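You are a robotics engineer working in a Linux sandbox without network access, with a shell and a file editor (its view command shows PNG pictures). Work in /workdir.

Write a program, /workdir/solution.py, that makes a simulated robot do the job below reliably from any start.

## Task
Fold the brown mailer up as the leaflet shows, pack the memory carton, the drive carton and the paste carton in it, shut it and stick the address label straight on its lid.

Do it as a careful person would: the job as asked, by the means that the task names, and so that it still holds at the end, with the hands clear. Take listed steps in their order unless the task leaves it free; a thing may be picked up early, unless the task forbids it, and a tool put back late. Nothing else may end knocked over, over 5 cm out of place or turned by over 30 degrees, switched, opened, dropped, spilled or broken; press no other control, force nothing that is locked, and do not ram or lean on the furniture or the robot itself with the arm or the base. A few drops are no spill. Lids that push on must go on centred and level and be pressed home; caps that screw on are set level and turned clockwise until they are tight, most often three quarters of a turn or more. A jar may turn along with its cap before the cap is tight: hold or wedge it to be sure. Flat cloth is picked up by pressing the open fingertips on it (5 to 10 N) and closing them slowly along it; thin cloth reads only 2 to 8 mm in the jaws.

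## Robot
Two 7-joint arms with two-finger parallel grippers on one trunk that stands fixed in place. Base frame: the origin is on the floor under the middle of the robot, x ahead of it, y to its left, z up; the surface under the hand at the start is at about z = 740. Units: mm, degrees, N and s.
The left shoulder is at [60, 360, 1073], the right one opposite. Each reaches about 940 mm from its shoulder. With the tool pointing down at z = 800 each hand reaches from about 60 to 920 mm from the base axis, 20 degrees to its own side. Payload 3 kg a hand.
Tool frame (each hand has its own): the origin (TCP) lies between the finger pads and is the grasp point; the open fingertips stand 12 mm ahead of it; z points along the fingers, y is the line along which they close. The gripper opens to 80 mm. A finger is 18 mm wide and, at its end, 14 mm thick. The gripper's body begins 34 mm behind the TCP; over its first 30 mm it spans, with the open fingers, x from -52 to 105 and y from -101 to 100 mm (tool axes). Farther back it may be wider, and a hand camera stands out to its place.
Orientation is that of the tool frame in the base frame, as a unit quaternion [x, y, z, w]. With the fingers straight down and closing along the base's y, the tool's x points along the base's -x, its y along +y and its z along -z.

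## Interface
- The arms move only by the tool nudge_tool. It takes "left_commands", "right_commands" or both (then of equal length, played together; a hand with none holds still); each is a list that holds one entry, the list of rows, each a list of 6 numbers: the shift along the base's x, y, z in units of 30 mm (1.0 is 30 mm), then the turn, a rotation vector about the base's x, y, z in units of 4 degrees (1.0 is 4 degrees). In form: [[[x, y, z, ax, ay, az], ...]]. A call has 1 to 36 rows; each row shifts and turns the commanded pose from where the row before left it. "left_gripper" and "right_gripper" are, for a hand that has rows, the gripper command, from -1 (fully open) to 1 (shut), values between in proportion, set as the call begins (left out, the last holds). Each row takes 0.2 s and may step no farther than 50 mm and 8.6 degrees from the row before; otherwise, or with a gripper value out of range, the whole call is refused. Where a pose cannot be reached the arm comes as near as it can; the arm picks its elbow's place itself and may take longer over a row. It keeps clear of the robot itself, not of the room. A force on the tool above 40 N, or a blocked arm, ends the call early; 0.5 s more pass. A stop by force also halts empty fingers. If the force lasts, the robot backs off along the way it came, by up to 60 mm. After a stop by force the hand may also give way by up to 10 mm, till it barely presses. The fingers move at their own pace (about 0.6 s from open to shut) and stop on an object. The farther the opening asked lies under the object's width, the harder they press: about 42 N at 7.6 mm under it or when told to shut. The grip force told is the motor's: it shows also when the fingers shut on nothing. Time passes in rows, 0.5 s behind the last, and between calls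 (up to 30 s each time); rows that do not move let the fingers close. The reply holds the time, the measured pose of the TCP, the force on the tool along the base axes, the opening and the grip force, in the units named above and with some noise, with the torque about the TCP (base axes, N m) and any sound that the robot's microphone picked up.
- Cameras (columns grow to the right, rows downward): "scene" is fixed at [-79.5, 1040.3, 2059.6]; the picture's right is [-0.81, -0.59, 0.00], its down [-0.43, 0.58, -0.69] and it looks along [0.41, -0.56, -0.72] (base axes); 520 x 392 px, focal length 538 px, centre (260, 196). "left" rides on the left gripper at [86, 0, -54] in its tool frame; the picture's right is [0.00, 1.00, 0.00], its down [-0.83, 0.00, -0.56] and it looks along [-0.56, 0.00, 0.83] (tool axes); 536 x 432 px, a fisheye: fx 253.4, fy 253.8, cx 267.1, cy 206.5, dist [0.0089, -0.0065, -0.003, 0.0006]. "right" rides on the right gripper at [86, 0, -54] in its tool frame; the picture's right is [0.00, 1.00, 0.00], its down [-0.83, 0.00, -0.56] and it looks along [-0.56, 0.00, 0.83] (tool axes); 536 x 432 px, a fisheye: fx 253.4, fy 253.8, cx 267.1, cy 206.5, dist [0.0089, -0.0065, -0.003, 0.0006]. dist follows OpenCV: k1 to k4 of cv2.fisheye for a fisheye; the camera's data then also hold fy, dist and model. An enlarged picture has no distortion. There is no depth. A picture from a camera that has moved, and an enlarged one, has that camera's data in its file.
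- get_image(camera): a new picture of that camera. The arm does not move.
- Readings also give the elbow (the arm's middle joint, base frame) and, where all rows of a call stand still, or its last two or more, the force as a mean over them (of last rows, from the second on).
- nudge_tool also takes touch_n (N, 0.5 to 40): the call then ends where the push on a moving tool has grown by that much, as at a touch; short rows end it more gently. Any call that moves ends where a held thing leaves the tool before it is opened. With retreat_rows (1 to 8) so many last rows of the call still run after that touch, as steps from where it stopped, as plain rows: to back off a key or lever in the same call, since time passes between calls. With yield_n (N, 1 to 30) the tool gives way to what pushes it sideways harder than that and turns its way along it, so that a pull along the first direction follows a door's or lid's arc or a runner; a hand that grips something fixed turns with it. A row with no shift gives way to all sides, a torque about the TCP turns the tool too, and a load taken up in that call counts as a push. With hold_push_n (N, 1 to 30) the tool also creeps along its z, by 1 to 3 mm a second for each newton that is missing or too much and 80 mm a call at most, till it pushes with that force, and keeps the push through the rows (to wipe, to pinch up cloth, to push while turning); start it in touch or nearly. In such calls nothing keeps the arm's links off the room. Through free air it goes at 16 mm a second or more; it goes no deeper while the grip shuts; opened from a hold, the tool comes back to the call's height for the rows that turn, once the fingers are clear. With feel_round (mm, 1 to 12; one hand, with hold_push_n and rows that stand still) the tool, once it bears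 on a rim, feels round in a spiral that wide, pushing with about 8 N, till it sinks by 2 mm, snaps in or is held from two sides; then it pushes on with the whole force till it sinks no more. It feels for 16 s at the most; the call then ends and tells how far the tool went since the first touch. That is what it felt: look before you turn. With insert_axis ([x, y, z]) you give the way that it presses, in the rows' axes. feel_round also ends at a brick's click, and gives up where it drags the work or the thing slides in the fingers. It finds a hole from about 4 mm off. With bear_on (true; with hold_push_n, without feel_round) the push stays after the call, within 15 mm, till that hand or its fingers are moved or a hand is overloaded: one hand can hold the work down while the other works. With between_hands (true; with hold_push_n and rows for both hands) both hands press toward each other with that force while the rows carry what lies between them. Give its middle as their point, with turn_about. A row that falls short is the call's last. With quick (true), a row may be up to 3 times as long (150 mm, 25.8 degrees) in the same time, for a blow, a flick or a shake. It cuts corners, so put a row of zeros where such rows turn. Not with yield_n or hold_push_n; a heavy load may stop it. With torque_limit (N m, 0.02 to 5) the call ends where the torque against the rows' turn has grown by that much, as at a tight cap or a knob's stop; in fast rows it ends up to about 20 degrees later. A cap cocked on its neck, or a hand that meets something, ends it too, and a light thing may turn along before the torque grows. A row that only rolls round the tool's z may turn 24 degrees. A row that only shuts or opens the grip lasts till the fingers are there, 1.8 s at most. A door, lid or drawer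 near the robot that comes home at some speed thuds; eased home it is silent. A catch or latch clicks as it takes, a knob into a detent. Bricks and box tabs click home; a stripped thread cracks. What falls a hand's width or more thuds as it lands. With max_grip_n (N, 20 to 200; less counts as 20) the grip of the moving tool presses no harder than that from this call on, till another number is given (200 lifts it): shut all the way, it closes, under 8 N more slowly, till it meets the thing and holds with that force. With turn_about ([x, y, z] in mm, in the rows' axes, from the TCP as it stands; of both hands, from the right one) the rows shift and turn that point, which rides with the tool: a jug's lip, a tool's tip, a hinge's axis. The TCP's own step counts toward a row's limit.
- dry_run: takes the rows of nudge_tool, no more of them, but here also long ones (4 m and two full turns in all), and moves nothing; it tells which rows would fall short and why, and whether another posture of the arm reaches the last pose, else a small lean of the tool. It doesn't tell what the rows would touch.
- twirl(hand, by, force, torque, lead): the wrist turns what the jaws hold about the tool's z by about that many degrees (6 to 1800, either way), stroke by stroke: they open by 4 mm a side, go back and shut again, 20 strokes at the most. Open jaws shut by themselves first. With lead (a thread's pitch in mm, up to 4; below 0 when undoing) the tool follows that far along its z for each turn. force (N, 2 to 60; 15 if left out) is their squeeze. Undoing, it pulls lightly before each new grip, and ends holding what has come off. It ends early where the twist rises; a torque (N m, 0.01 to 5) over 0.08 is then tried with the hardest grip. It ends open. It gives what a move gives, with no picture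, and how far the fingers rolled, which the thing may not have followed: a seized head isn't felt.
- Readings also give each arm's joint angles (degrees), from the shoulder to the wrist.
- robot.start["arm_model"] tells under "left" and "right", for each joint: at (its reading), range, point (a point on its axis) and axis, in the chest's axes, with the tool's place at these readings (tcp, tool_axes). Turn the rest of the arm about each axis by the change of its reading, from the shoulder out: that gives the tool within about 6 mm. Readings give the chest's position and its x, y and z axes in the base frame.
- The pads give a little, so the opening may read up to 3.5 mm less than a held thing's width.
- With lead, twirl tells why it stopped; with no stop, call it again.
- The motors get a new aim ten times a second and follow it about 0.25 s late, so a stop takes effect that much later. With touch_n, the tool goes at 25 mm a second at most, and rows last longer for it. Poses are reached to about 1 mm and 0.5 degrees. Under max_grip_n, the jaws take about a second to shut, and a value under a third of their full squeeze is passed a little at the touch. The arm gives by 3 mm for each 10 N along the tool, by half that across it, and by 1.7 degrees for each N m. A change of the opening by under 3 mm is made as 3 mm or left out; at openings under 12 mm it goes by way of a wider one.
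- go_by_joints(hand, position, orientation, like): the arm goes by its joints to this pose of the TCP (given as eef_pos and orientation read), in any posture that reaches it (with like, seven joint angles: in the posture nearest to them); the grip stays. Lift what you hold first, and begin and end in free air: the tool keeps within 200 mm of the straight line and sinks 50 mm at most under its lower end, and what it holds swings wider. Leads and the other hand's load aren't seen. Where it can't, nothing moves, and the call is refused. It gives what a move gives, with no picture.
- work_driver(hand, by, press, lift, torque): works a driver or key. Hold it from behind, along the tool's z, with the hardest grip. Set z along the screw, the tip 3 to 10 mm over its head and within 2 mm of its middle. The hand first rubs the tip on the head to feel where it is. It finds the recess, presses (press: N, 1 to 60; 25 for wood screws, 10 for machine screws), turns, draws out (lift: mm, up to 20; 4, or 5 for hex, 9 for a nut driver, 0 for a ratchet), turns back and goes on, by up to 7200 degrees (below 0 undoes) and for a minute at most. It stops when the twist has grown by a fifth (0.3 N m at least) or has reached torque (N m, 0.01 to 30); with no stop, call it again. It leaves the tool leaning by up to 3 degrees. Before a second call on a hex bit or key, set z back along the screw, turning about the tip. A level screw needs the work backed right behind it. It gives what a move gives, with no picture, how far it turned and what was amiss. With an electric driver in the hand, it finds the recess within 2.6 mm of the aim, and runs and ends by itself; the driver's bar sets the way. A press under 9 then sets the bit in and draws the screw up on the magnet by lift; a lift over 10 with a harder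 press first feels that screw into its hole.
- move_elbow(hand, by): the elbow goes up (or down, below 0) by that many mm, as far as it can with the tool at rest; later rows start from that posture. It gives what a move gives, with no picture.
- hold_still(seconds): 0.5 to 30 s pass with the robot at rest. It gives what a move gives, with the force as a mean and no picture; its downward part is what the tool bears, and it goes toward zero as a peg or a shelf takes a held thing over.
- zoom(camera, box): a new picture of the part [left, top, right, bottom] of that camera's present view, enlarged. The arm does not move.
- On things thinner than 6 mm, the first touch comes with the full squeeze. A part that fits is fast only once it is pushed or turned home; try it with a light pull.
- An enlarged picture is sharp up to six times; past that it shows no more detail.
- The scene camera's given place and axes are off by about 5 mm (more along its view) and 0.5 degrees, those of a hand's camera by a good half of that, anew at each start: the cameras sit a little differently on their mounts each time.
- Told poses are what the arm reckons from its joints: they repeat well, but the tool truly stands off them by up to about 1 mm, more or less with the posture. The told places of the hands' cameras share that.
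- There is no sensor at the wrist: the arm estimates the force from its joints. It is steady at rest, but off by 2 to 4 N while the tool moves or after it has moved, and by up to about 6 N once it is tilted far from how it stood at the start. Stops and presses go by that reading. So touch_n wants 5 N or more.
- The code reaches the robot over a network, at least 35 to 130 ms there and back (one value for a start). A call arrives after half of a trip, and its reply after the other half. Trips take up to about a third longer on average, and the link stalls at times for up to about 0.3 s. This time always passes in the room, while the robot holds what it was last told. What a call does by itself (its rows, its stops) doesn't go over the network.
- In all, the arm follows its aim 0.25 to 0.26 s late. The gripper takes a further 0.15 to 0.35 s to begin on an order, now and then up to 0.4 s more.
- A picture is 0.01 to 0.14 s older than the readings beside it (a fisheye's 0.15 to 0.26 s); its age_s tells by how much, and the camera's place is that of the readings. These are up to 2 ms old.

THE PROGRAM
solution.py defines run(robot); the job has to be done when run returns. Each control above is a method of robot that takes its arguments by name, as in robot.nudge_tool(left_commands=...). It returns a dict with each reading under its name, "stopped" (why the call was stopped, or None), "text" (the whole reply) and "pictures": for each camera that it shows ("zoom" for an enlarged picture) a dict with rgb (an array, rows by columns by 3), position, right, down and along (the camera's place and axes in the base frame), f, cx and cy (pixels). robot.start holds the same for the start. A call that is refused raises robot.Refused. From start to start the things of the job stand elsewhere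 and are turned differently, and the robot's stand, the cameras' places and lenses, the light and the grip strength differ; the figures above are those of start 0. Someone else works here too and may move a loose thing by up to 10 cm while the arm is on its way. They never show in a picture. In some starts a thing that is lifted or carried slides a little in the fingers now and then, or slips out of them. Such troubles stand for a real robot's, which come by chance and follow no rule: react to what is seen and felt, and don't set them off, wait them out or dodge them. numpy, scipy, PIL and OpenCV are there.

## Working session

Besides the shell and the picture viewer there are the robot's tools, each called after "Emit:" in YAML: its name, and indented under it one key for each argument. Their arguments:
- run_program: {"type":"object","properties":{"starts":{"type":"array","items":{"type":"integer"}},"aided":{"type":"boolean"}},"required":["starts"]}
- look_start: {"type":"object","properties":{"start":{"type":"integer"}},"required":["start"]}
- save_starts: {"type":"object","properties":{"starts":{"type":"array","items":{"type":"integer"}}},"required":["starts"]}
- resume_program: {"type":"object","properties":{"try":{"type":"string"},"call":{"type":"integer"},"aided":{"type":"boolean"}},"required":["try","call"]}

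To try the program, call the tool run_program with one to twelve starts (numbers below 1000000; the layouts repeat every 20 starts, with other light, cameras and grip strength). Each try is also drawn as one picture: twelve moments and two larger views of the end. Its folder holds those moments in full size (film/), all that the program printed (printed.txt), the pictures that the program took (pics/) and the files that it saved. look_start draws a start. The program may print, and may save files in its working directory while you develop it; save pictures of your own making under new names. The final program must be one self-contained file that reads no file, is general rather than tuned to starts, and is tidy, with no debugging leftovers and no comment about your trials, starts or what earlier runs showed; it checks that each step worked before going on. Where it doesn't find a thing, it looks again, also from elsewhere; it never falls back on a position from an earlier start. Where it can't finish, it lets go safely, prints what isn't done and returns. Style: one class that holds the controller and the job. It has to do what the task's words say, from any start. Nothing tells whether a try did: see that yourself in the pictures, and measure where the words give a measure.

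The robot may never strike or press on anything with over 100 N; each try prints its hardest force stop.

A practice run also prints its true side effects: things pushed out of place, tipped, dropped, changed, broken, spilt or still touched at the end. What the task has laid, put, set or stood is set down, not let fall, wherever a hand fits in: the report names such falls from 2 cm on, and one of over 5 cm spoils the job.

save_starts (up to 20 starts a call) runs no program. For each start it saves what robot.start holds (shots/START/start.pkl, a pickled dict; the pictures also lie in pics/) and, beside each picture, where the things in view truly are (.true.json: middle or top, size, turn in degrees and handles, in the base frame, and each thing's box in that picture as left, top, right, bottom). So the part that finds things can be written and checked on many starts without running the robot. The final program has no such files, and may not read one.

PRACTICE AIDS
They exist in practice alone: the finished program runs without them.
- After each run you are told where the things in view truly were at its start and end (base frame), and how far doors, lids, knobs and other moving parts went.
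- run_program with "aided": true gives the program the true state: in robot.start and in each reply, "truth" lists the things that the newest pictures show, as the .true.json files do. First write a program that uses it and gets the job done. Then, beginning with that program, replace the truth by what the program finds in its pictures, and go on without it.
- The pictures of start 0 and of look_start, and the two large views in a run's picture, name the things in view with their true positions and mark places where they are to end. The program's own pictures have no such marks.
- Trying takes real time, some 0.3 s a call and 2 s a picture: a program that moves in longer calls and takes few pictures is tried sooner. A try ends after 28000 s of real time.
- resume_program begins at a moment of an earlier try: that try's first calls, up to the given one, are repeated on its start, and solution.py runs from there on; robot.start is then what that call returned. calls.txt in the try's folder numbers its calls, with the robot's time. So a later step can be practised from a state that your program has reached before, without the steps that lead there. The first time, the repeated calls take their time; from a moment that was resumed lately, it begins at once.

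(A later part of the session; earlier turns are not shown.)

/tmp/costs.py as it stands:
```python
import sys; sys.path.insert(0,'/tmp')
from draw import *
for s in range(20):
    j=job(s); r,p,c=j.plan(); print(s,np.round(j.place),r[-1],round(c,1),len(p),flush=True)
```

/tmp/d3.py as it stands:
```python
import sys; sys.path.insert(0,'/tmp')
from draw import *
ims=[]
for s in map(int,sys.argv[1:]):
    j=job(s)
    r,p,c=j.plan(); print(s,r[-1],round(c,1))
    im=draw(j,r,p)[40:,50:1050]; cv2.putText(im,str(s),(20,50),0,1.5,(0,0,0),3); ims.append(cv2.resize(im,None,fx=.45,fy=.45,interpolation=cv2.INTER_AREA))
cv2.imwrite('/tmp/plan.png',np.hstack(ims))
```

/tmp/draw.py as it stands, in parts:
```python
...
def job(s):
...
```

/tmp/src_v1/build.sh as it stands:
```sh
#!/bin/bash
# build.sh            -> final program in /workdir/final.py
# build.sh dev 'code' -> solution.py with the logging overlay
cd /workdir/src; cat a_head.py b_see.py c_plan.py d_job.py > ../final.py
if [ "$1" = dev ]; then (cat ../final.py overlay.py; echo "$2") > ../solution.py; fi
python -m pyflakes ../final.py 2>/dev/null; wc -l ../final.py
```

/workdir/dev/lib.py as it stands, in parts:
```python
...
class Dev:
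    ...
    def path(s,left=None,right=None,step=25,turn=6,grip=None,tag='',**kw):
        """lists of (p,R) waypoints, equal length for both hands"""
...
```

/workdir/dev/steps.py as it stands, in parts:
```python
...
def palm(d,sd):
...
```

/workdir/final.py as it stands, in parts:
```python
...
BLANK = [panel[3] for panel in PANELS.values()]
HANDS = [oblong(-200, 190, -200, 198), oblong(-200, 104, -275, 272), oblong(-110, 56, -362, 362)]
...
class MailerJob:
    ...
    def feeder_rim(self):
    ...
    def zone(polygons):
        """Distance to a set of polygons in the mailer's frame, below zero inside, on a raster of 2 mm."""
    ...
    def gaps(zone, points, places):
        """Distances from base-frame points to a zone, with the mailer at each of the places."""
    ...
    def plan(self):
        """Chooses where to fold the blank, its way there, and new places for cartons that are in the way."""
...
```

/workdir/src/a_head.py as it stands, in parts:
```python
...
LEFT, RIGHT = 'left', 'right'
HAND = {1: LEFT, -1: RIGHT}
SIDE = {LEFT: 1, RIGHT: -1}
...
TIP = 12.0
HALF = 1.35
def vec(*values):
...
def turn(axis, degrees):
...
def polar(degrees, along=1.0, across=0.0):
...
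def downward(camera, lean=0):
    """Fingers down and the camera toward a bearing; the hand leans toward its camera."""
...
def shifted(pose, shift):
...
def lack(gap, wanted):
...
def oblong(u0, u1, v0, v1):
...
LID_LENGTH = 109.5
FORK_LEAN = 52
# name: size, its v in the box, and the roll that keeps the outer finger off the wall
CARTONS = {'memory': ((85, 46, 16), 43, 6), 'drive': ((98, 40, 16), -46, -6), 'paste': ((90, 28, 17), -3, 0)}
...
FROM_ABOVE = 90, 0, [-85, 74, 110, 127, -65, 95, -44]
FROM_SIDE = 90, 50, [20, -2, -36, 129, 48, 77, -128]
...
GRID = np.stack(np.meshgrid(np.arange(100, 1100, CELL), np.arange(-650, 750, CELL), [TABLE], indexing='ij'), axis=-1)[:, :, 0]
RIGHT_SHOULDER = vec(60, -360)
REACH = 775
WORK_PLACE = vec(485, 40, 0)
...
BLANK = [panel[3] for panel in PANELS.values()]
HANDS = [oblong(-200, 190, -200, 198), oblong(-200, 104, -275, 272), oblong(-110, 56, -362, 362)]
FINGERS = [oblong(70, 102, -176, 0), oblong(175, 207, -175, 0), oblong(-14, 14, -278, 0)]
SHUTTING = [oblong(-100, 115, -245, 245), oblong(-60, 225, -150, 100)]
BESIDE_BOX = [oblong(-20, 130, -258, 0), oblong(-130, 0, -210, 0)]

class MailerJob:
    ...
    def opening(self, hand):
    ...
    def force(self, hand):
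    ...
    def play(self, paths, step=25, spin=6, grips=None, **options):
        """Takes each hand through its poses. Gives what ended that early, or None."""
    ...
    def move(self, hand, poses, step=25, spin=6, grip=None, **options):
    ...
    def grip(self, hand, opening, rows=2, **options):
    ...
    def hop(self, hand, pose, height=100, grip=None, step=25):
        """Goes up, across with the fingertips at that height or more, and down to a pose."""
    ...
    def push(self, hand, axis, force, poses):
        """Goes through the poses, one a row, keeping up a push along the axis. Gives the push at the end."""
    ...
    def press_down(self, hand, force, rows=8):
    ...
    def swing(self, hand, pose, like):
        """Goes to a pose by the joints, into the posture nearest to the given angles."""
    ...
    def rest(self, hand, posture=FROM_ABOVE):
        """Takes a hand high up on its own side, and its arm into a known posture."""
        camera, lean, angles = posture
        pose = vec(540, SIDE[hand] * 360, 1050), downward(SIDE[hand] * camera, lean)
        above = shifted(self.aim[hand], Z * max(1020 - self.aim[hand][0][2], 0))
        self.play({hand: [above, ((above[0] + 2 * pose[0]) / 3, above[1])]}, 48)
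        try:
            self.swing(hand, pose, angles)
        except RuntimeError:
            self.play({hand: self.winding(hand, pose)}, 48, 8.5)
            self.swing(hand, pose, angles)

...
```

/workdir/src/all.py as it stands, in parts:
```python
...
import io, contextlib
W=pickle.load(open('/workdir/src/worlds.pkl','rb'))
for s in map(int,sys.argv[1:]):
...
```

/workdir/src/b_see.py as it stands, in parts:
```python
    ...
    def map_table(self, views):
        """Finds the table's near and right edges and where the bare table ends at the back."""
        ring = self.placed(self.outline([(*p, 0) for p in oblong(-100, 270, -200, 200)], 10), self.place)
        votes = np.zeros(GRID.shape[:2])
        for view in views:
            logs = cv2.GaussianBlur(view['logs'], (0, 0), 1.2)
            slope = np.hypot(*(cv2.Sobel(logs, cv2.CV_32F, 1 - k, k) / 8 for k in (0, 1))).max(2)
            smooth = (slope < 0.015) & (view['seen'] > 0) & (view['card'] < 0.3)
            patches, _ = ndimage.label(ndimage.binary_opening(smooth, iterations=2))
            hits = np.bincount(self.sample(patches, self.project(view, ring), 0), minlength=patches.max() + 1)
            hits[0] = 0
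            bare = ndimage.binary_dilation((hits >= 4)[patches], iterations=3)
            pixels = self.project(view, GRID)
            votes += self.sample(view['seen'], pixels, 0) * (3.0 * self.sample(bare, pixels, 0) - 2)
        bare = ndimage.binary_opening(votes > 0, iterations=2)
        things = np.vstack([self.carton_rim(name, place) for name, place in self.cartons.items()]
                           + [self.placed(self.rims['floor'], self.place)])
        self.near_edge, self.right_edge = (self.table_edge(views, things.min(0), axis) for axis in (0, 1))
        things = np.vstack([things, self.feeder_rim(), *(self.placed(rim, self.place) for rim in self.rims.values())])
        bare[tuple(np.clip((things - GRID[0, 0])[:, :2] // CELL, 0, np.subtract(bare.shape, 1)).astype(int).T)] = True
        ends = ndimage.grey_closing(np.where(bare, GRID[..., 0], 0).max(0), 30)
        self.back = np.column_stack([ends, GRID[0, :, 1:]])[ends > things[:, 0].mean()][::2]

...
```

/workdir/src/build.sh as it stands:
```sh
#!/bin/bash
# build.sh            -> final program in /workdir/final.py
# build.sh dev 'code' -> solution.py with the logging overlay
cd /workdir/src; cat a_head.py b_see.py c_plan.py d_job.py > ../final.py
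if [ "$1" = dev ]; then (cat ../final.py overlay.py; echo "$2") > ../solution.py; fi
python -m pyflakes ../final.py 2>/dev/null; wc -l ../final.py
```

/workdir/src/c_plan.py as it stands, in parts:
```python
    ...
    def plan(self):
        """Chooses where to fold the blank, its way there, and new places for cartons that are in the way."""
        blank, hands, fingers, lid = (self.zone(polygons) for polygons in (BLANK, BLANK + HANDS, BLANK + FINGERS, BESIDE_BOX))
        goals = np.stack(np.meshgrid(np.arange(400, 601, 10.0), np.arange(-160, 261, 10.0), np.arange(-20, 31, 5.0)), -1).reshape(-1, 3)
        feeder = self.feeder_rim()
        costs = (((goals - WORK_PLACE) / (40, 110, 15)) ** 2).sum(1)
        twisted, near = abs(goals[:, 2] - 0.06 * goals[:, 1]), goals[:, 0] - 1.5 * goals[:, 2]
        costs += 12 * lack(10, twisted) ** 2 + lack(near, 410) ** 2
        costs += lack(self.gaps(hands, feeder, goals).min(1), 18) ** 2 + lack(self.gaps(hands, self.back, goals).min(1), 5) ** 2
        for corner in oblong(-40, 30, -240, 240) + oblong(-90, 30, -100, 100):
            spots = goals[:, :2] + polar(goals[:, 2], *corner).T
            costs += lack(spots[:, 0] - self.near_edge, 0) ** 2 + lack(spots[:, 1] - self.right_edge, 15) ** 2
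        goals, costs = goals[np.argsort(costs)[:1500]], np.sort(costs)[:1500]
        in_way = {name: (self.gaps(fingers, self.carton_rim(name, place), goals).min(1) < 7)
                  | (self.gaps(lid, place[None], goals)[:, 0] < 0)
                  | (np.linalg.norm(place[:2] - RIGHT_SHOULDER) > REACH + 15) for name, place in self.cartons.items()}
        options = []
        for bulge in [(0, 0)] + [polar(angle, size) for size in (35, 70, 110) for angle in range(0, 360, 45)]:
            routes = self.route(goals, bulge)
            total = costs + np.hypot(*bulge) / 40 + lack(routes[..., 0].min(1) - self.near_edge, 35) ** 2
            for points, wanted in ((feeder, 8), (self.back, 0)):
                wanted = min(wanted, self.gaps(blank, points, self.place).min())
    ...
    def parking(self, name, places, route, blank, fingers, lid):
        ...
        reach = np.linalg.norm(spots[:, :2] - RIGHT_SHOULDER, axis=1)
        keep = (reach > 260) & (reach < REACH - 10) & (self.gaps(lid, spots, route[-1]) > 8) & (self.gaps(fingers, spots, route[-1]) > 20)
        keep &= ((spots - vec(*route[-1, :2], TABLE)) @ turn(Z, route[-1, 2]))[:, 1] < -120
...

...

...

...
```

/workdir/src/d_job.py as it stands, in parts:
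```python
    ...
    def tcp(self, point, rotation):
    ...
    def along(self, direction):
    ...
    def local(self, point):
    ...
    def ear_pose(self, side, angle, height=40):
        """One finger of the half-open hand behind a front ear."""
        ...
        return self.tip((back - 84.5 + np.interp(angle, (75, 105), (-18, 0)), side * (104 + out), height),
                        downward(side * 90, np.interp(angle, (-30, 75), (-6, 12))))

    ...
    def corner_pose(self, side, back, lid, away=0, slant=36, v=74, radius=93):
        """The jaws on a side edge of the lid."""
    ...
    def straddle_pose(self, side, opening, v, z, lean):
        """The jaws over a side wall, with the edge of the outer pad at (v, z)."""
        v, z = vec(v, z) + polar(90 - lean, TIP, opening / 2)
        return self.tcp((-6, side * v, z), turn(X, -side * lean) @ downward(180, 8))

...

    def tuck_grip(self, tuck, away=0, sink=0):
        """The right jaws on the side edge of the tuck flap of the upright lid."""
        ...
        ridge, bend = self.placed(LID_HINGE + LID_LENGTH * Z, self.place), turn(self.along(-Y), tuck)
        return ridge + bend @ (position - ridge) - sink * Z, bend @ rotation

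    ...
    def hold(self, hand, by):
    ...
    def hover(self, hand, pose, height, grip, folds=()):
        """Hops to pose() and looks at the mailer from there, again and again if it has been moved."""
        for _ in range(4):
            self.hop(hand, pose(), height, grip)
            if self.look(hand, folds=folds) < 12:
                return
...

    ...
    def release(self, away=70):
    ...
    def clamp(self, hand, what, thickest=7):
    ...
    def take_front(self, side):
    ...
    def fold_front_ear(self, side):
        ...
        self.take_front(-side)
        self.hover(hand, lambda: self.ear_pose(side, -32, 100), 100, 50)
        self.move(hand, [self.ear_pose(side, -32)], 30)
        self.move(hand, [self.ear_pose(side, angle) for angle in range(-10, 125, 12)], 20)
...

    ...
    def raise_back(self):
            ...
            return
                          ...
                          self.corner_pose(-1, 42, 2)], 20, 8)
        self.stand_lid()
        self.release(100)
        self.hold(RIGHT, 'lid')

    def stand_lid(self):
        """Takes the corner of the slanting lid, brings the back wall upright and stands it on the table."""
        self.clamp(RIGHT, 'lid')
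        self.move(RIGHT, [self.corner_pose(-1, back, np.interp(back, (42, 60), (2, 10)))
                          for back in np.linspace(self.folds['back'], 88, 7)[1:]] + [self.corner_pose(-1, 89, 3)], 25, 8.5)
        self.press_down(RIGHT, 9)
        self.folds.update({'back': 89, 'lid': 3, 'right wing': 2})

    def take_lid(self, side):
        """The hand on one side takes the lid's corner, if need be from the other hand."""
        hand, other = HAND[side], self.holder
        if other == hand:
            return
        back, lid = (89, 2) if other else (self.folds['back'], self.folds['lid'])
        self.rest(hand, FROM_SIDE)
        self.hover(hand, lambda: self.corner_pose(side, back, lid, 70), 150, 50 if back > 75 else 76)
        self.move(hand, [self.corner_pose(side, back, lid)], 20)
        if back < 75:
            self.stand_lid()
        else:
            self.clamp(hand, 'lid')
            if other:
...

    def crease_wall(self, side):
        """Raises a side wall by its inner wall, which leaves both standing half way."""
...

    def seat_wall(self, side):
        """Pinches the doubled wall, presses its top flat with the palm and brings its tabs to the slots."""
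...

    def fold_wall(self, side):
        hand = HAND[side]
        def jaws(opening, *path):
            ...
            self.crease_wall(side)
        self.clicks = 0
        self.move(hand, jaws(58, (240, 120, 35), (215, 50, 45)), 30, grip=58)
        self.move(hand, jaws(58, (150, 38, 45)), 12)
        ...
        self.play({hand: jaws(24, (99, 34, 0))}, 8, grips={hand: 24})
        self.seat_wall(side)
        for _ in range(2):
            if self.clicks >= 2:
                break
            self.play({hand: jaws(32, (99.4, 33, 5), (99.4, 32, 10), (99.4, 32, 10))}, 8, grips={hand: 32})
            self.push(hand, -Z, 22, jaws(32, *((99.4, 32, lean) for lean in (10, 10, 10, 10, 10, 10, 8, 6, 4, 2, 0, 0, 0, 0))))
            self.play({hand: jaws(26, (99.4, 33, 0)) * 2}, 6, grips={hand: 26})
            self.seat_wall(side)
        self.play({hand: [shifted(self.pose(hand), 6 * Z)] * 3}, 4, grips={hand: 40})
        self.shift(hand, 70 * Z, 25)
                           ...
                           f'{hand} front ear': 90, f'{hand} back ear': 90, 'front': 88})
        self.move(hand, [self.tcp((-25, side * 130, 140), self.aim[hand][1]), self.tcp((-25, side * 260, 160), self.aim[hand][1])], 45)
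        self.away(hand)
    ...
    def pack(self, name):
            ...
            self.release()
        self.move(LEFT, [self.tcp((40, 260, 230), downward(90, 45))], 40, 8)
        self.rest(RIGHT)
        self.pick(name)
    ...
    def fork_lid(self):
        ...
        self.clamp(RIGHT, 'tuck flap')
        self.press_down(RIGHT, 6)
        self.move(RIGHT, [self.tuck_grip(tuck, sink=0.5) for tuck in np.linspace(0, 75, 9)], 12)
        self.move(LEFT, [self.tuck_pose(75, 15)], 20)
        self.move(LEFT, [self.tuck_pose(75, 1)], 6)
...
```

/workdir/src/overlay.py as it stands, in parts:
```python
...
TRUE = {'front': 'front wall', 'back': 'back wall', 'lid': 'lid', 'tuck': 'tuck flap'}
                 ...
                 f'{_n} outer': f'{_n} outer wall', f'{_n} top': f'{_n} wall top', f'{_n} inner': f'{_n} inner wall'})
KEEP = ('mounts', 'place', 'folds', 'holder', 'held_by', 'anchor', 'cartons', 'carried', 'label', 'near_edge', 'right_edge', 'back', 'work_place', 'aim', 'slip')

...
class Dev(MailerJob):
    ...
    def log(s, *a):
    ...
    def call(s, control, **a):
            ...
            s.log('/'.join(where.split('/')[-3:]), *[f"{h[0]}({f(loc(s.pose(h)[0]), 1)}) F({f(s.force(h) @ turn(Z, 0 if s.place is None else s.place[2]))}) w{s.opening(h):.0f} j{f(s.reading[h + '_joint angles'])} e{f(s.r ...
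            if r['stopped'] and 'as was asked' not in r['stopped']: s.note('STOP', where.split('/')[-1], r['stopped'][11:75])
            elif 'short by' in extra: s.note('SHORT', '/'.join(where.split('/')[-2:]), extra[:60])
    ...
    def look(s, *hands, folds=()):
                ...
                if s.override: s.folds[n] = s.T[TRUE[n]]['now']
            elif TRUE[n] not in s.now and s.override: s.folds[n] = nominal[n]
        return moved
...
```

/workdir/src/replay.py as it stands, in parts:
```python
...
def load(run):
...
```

View /tmp/m.png

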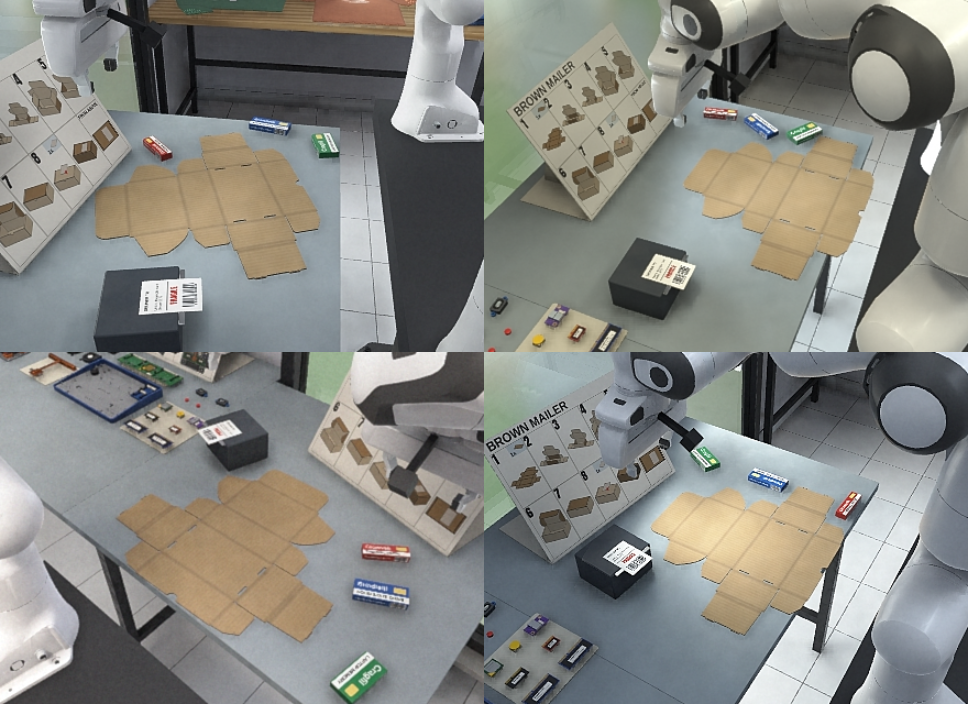

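```bash
cd /workdir && python - <<'P'
import re
def sub(f,a,b,n=1):
    s=open(f).read(); assert s.count(a)>=1,(f,a); assert n!=1 or s.count(a)==1,(f,a,s.count(a)); open(f,'w').write(s.replace(a,b))
H,D,C='src/a_head.py','src/d_job.py','src/c_plan.py'
sub(H,"FORK_LEAN = 52\n","LID_HOLD = 91.5, -1\nFORK_LEAN = 52\n")
sub(H,"RIGHT_SHOULDER = vec(60, -360)\n","SHOULDER = {LEFT: vec(60, 360), RIGHT: vec(60, -360)}\n")
for f in (D,C): sub(f,"RIGHT_SHOULDER","SHOULDER[RIGHT]",0)
sub(H,"        self.clicks = 0\n","        self.postures = dict.fromkeys(SIDE)\n        self.clicks = 0\n")
sub(H,"""            self.swing(hand, pose, angles)

    def picture""","""            self.swing(hand, pose, angles)
        self.postures[hand] = posture

    def picture""")
# ear poses
sub(D,"""                        downward(side * 90, np.interp(angle, (-30, 75), (-6, 12))))""",
"""                        turn(Y, np.interp(angle, (0, 50), (9, 0))) @ downward(side * 90, np.interp(angle, (-20, 75), (-10, 12))))""")
sub(D,"self.ear_pose(side, -32, 100)","self.ear_pose(side, -24, 100)")
sub(D,"[self.ear_pose(side, -32)]","[self.ear_pose(side, -24)]")
sub(D,"""        v, z = vec(v, z) + polar(90 - lean, TIP, opening / 2)
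        return self.tcp((-6, side * v, z), turn(X, -side * lean) @ downward(180, 8))""",
"""        rotation = turn(X, -side * lean) @ downward(180, np.interp(v, (150, 215), (8, 0)))
        v, z = vec(v, z) + polar(90 - lean, TIP, opening / 2)
        return self.tcp((-6, side * v, z), rotation)""")
sub(D,"""        for _ in range(4):
            self.hop(hand, pose(), height, grip)
""","""        if self.postures[hand] == FROM_ABOVE and self.reading[hand + '_joint angles'][1] < 35:
            self.rest(hand)
        for _ in range(4):
            self.hop(hand, pose(), height, grip)
""")
sub(D,"""        self.stand_lid()
        self.release(100)
        self.hold(RIGHT, 'lid')

    def stand_lid(self):
        \"\"\"Takes the corner of the slanting lid, brings the back wall upright and stands it on the table.\"\"\"
        self.clamp(RIGHT, 'lid')
        self.move(RIGHT, [self.corner_pose(-1, back, np.interp(back, (42, 60), (2, 10)))
                          for back in np.linspace(self.folds['back'], 88, 7)[1:]] + [self.corner_pose(-1, 89, 3)], 25, 8.5)
        self.press_down(RIGHT, 9)
        self.folds.update({'back': 89, 'lid': 3, 'right wing': 2})
""","""        self.folds['right wing'] = 2
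        self.stand_lid(-1)

    def stand_lid(self, side):
        \"\"\"Grips the lid's corner, stands the back wall upright on the table and lets the other hand go.\"\"\"
        hand = HAND[side]
        self.clamp(hand, 'lid')
        self.move(hand, [self.corner_pose(side, back, np.interp(back, (42, 60), (2, 10))) for back in range(round(self.folds['back']) + 8, 85, 8)]
                  + [self.corner_pose(side, *LID_HOLD)], 20, 8.5)
        self.press_down(hand, 16, 10)
        self.folds.update(back=89, lid=2)
        if self.held_by == 'lid':
            self.leave_lid(-side)
            self.press_down(hand, 16)
        elif self.holder:
            self.release(100)
        self.hold(hand, 'lid')

    def leave_lid(self, side):
        \"\"\"Lets go of the lid's corner, and on the way turns the wing back out of the side wall's way.\"\"\"
        behind = self.corner_pose(side, 89, 1, v=122, radius=74)
        spread = shifted(behind, self.along(40 * X))
        self.grip(HAND[side], 44)
        self.move(HAND[side], [self.corner_pose(side, 89, 1, v=105, radius=100), behind, spread, spread, spread], 15)
        self.move(HAND[side], [behind, self.corner_pose(side, 89, 1, 60, v=122, radius=74)])
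""")
s=open(D).read()
a=s.index("    def take_lid"); b=s.index("    def crease_wall")
s=s[:a]+'''    def take_lid(self, side):
        """The hand on one side takes the lid's corner, if need be from the other hand."""
        hand, back, lid = HAND[side], self.folds['back'], self.folds['lid']
        if self.holder == hand:
            return
        if back < 75:
            self.take_front(-side)
        self.rest(hand, FROM_SIDE)
        self.hover(hand, lambda: self.corner_pose(side, back, lid, 70), 150, 50 if back > 75 else 76)
        self.move(hand, [self.corner_pose(side, back, lid)], 20)
        self.stand_lid(side)

'''+s[b:]
a=s.index("    def seat_wall"); b=s.index("    def fold_wall")
s=s[:a]+'''    def seat_wall(self, side, preload):
        """Pinches the doubled wall, which brings its tabs over the slots, and presses them in with the palm."""
        hand, pose = HAND[side], self.straddle_pose(side, 9.5, 99.4, 33, 0)
        if self.play({hand: [pose] * 5}, grips={hand: 0 if preload else 9.5}):
            self.play({hand: [pose] * 4})
        self.push(hand, -Z, 29, [pose] * 9)
        if preload and self.clicks < 2:
            self.play({hand: [shifted(self.aim[hand], -Z)] * 4}, grips={hand: 12.5})
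            self.push(hand, -Z, 27, [pose] * 5)
        if self.clicks < 2:
            self.play({hand: [self.aim[hand]] * 3}, grips={hand: 30})
            self.push(hand, -Z, 27, [pose] * 4)
        self.play({hand: [shifted(self.pose(hand), 4 * Z)] * 3}, grips={hand: 26})

'''+s[b:]
open(D,'w').write(s)
sub(D,"""        self.seat_wall(side)
        for _ in range(2):
            if self.clicks >= 2:
                break
            self.play({hand: jaws(32, (99.4, 33, 5), (99.4, 32, 10), (99.4, 32, 10))}, 8, grips={hand: 32})
            self.push(hand, -Z, 22, jaws(32, *((99.4, 32, lean) for lean in (10, 10, 10, 10, 10, 10, 8, 6, 4, 2, 0, 0, 0, 0))))
            self.play({hand: jaws(26, (99.4, 33, 0)) * 2}, 6, grips={hand: 26})
            self.seat_wall(side)
""","""        for preload in (side < 0, side > 0, True, False):
            if self.clicks < 2:
                self.seat_wall(side, preload)
""")
sub(D,"self.tcp((-25, side * 260, 160), self.aim[hand][1])], 45)","self.tcp((-10, side * 260, 150), downward(180))], 45)")
sub(D,"""        self.move(LEFT, [self.tcp((40, 260, 230), downward(90, 45))], 40, 8)
""","""        if self.postures[LEFT] != FROM_SIDE:
            self.rest(LEFT, FROM_SIDE)
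        self.move(LEFT, [self.tcp((40, 260, 230), downward(90, 45))], 40, 8)
""")
sub(D,"""        self.press_down(RIGHT, 6)
        self.move(RIGHT, [self.tuck_grip(tuck, sink=0.5) for tuck in np.linspace(0, 75, 9)], 12)
""","""        self.press_down(RIGHT, 11)
        self.push(RIGHT, -Z, 11, [self.tuck_grip(tuck) for tuck in (*range(0, 76, 5), 75, 75)])
""")
sub(D,"def tuck_grip(self, tuck, away=0, sink=0)","def tuck_grip(self, tuck, away=0)")
sub(D," - sink * Z, bend",", bend")
sub(C,"""        twisted, near = abs(goals[:, 2] - 0.06 * goals[:, 1]), goals[:, 0] - 1.5 * goals[:, 2]
        costs += 12 * lack(10, twisted) ** 2 + lack(near, 410) ** 2
""","""        costs += 12 * lack(10, abs(goals[:, 2] - 0.06 * goals[:, 1])) ** 2
        for side, hand in HAND.items():
            for u, v, wanted, weight in WRISTS:
                wrists = goals[:, :2] + polar(goals[:, 2], u, side * v).T
                costs += weight * lack(np.linalg.norm(wrists - SHOULDER[hand], axis=1), wanted) ** 2
""")
sub(H,"BESIDE_BOX =","WRISTS = (-20, 285, 345, 1), (-88, 105, 340, 0.2)\nBESIDE_BOX =")
sub('src/overlay.py',"""            if r['stopped'] and""","""            if 'seat_wall' in where:
                for h in hands:
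                    if h + ' inner wall' in s.now and h + ' wall top' in s.now:
                        a, b, c = (s.T[f'{h} {k}']['now'] for k in ('outer wall', 'wall top', 'inner wall'))
                        tip = vec(98, HALF) + polar(a + 2 * (90 - a), -68.3, 0) * (1, -1) + polar(a + b, 6.8) + polar(a + b + c, 67.4)
                        s.log(f"SEAT {h[0]} w{s.opening(h):.1f} z{s.local(s.pose(h)[0])[2]:.1f} F{s.force(h)[2]:.0f} {a:.1f}/{b:.1f}/{c:.1f} tip {tip[0]:.1f},{tip[1]:.1f} BW{s.T['back wall']['now']:.0f}", '*' * r['text'].count('click'))
            if r['stopped'] and""")
sub('src/overlay.py',"vec(98, HALF) + polar(a + 2 * (90 - a), -68.3, 0) * (1, -1)","vec(98, HALF) + polar(a, 68.3)")
sub('src/overlay.py',"if r['stopped'] and 'as was asked' not in r['stopped']:","if r['stopped'] and 'as was asked' not in r['stopped'] and not ('held thing' in r['stopped'] and '_wall' in where):")
sub('src/overlay.py',"elif TRUE[n] not in s.now and s.override: s.folds[n] = nominal[n]","elif TRUE[n] not in s.now and s.override and 'outer' not in n: s.folds[n] = nominal[n]")
sub('src/overlay.py',"'aim', 'slip')","'aim', 'postures')")
P
src/build.sh && python /tmp/costs.py
```

```text
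1563 ../final.py
0 [460. 103.   4.] [ 4.8000000e+02  1.0000000e+01 -8.8817842e-16] 3.1 2
1 [388. 141.  -3.] [440.  70.  -5.] 4.5 2
2 [509.  30. -12.] [470.   0.  -5.] 0.4 0
3 [384.  80. -30.] [ 4.10000000e+02 -3.00000000e+01  7.10542736e-15] 38.0 2
4 [517. 129.  -4.] [ 4.80000000e+02  4.00000000e+01 -7.99360578e-15] 1.5 1
5 [457.   0.  23.] [410. -40.   5.] 27.6 3
6 [476. -10.  22.] [460.  50.   0.] 0.4 0
7 [536. 128.   3.] [510. 140.   5.] 2.9 1
8 [ 343. -110.   -1.] [ 4.10000000e+02 -3.00000000e+01 -2.44249065e-15] 90.4 1
9 [430. 127.  28.] [440.  60.   5.] 13.2 3
10 [411.  53.  18.] [440.  40.   0.] 2.8 1
11 [428.  93.  10.] [ 4.9000000e+02  4.0000000e+01 -8.8817842e-15] 0.0 0
12 [427. 105.   1.] [430.  50.  -5.] 5.9 2
13 [569. -69. 130.] [480. -30.  -5.] 3.8 1
14 [451.  36.   8.] [470. -10.   5.] 2.0 1
15 [480.  71.  -2.] [470.  30.   0.] 3.7 2
16 [463.  51.  11.] [480.  50.   5.] 0.1 0
17 [495. -39.  12.] [440. -30.   5.] 1.8 0
18 [386. 242.   2.] [410. 110.  -5.] 27.7 3
19 [566.  58. -14.] [490.  70.   5.] 0.2 0
```

```bash
cd /workdir && cat > /tmp/cb.py <<'P'
import sys; sys.path.insert(0,'/tmp')
from draw import *
from final import *
for s in map(int,sys.argv[1:]):
    j=job(s); r,p,c=j.plan(); g=r[-1:]; blank,hands=j.zone(BLANK),j.zone(BLANK+HANDS); f=j.feeder_rim()
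    W_=[round(float(np.linalg.norm(g[0,:2]+polar(g[0,2],u,sd*v)-SHOULDER[h]))) for sd,h in HAND.items() for u,v,_,_ in WRISTS]
    print(s,g[0].round(),round(c,1),'wr',W_,'feeder',j.gaps(hands,f,g).min().round(),'back',j.gaps(hands,j.back,g).min().round(),'route f',j.gaps(blank,f,r).min().round(),'b',j.gaps(blank,j.back,r).min().round(),'b0',j.gaps(blank,j.back,j.place).min().round(),'edges',round(j.near_edge),round(j.right_edge),{k:v.round().tolist() for k,v in p.items()})
P
python /tmp/cb.py 3 5 8 9 18; python /tmp/d3.py 3 8 9 >/dev/null
```

```text
3 [410. -30.   0.] 38.0 wr [346, 387, 333, 345] feeder -6.0 back 20.0 route f 16.0 b -6.0 b0 52.0 edges 261 -309 {'memory': [550.0, -270.0, 0.0], 'drive': [310.0, -250.0, 120.0]}
5 [410. -40.   5.] 27.6 wr [327, 395, 357, 342] feeder 30.0 back -6.0 route f 94.0 b -8.0 b0 -6.0 edges 260 -311 {'memory': [310.0, -270.0, 0.0], 'drive': [570.0, -270.0, 0.0], 'paste': [680.0, -250.0, 0.0]}
8 [410. -30.  -0.] 90.4 wr [346, 387, 333, 345] feeder -22.0 back -14.0 route f 20.0 b 34.0 b0 46.0 edges 262 -410 {'memory': [620.0, -260.0, 30.0]}
9 [440.  60.   5.] 13.2 wr [336, 348, 408, 431] feeder 24.0 back -2.0 route f 4.0 b -2.0 b0 17.0 edges 325 -261 {'memory': [380.0, -210.0, 150.0], 'drive': [540.0, -210.0, 0.0], 'paste': [660.0, -130.0, 30.0]}
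18 [410. 110.  -5.] 27.7 wr [357, 304, 358, 451] feeder 63.0 back -8.0 route f 16.0 b -8.0 b0 -6.0 edges 261 -208 {'memory': [310.0, -150.0, 120.0], 'drive': [470.0, -170.0, 0.0], 'paste': [550.0, -100.0, 150.0]}
```

View /tmp/plan.png

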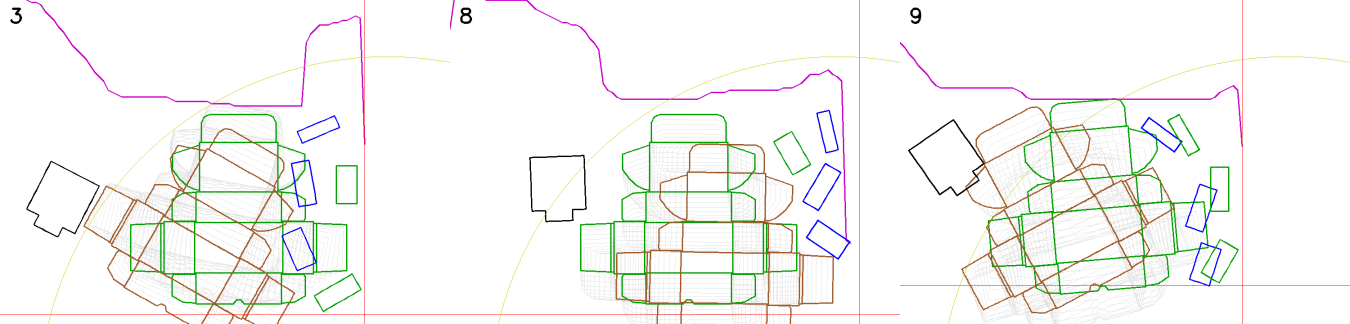

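```bash
cd /workdir && python - <<'P'
def sub(f,a,b,n=1):
    s=open(f).read(); assert s.count(a)>=1,(f,a); assert n!=1 or s.count(a)==1,(f,a,s.count(a)); open(f,'w').write(s.replace(a,b))
sub('src/a_head.py',"oblong(-110, 56, -362, 362)]","oblong(-110, 56, -310, 310), oblong(-42, 36, -362, 362)]")
sub('src/b_see.py',"[ends > things[:, 0].mean()][::2]","[(ends > things[:, 0].mean()) & (GRID[0, :, 1] > self.right_edge + 35)][::2]")
import pickle
W=pickle.load(open('src/worlds.pkl','rb'))
for w in W.values(): w['back']=w['back'][w['back'][:,1]>w['right_edge']+35]
pickle.dump(W,open('src/worlds.pkl','wb'))
P
src/build.sh; python /tmp/cb.py 1 3 5 8 9 10 12 17 18 | cut -c1-125; (python src/all.py 1 3 5 8 9 > /tmp/a1.txt & python src/all.py 10 12 17 18 11 > /tmp/a2.txt; wait); cat /tmp/a1.txt /tmp/a2.txt | cut -c1-110
```

```text
1563 ../final.py
1 [450.  30.   5.] 4.4 wr [349, 375, 408, 417] feeder 38.0 back 2.0 route f 17.0 b -2.0 b0 43.0 edges 261 -262 {'memory': [32
3 [410. -30.   0.] 25.2 wr [346, 387, 333, 345] feeder 2.0 back 20.0 route f 16.0 b -6.0 b0 52.0 edges 261 -309 {'memory': [5
5 [410. -20.   0.] 16.1 wr [343, 380, 335, 352] feeder 15.0 back -2.0 route f 79.0 b -8.0 b0 -6.0 edges 260 -311 {'memory': [
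8 [ 420. -100.   -0.] 14.4 wr [382, 447, 341, 313] feeder 14.0 back 24.0 route f 63.0 b 24.0 b0 100.0 edges 262 -410 {'memory
9 [420.  60.  -5.] 10.8 wr [365, 338, 344, 417] feeder 13.0 back 20.0 route f -9.0 b 20.0 b0 17.0 edges 325 -261 {'memory': [
10 [440.  40.   0.] 2.8 wr [362, 363, 378, 415] feeder 24.0 back 4.0 route f 33.0 b 4.0 b0 28.0 edges 311 -313 {'memory': [35
12 [430.  30.   0.] 5.1 wr [353, 361, 365, 401] feeder 59.0 back 11.0 route f 36.0 b -6.0 b0 -4.0 edges 325 -262 {'drive': [5
17 [440. -30.   5.] 1.8 wr [352, 408, 387, 372] feeder 18.0 back 56.0 route f 12.0 b 2.0 b0 -6.0 edges 312 -410 {}
18 [400. 100.  -5.] 25.9 wr [346, 300, 345, 437] feeder 77.0 back -2.0 route f 21.0 b -12.0 b0 -6.0 edges 261 -208 {'memory':
1 [388. 141.  -3.]->[450.  30.   5.]->[500.  10.   5.] parks 2 
3 [384.  80. -30.]->[410. -30.   0.]->[490.  10.   5.] parks 2 
5 [457.   0.  23.]->[410. -20.   0.]->[480.  10.   0.] parks 3 
     r ck the memory carton e12 j4:0 round_lid/hop
8 [ 343. -110.   -1.]->[ 420. -100.   -0.]->[500. -70.   5.] parks 2 
9 [430. 127.  28.]->[420.  60.  -5.]->[500.  10.   5.] parks 3 
10 [411.  53.  18.]->[440.  40.   0.]->[500.   0.   5.] parks 1 
12 [427. 105.   1.]->[430.  30.   0.]->[500.  10.   5.] parks 2 
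17 [495. -39.  12.]->[440. -30.   5.]->[500. -10.   5.] parks 0 
18 [386. 242.   2.]->[400. 100.  -5.]->[470.  10.   0.] parks 3 
11 [428.  93.  10.]->[490.  40.  -0.]->[500.  10.   5.] parks 0 
```

```bash
cd /workdir && python - <<'P'
import pickle,numpy as np
W=pickle.load(open('src/worlds.pkl','rb'))
print({s:round(min(np.linalg.norm(p[:2]-(60,-360)) for p in w['cartons'].values())) for s,w in W.items()})
P
sed -i 's/keep = (reach > 260)/keep = (reach > 290)/' src/c_plan.py; src/build.sh; python /tmp/cb.py 0 1 3 5 8 9 12 18 | sed 's/ wr .*edges/ /; s/\.0//g' | cut -c1-150
```

```text
{0: 489, 1: 335, 2: 340, 3: 398, 4: 464, 5: 282, 6: 392, 7: 468, 8: 369, 9: 362, 10: 335, 11: 355, 12: 367, 13: 435, 14: 438, 15: 400, 16: 399, 17: 314, 18: 382, 19: 422}
1563 ../final.py
0 [480.  10.  -0.] 3.1  310 -259 {'memory': [370, -220, 0], 'paste': [760, -150, 150]}
1 [450.  30.   5.] 4.4  261 -262 {'memory': [320, -180, 90], 'paste': [570, -230, 0]}
3 [420.  10.   5.] 34  261 -309 {'memory': [370, -270, 0], 'drive': [580, -210, 30]}
5 [410. -10.   0.] 16.5  260 -311 {'memory': [550, -280, 0], 'drive': [320, -230, 90], 'paste': [680, -250, 150]}
8 [ 420. -100.   -0.] 14.4  262 -410 {'memory': [680, -250, 90], 'drive': [560, -330, 90]}
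9 [420.  60.  -5.] 10.8  325 -261 {'memory': [610, -200, 150], 'drive': [490, -220, 0], 'paste': [660, -110, 60]}
12 [430.  30.   0.] 5.1  325 -262 {'drive': [570, -180, 0], 'paste': [670, -170, 90]}
18 [400. 100.  -5.] 25.9  261 -208 {'memory': [290, -120, 90], 'drive': [530, -130, 120], 'paste': [450, -180, 0]}
```

```bash
cd /workdir && sed -i 's/keep = (reach > 290)/keep = (reach > 272)/' src/c_plan.py; src/build.sh dev 'Dev.override=True'; python /tmp/cb.py 3 5 | sed 's/\.0//g' | cut -c1-200; python src/all.py 3 5 | cut -c1-100
```

```text
1563 ../final.py
3 [410. -30.   0.] 25.2 wr [346, 387, 333, 345] feeder 2 back 20 route f 16 b -6 b0 52 edges 261 -309 {'memory': [550, -270, 0], 'drive': [310, -250, 120]}
5 [410. -20.   0.] 16.1 wr [343, 380, 335, 352] feeder 15 back -2 route f 79 b -8 b0 -6 edges 260 -311 {'memory': [310, -240, 90], 'drive': [550, -280, 0], 'paste': [680, -250, 150]}
3 [384.  80. -30.]->[410. -30.   0.]->[490.  10.   5.] parks 2 
5 [457.   0.  23.]->[410. -20.   0.]->[480.  10.   0.] parks 3 
```

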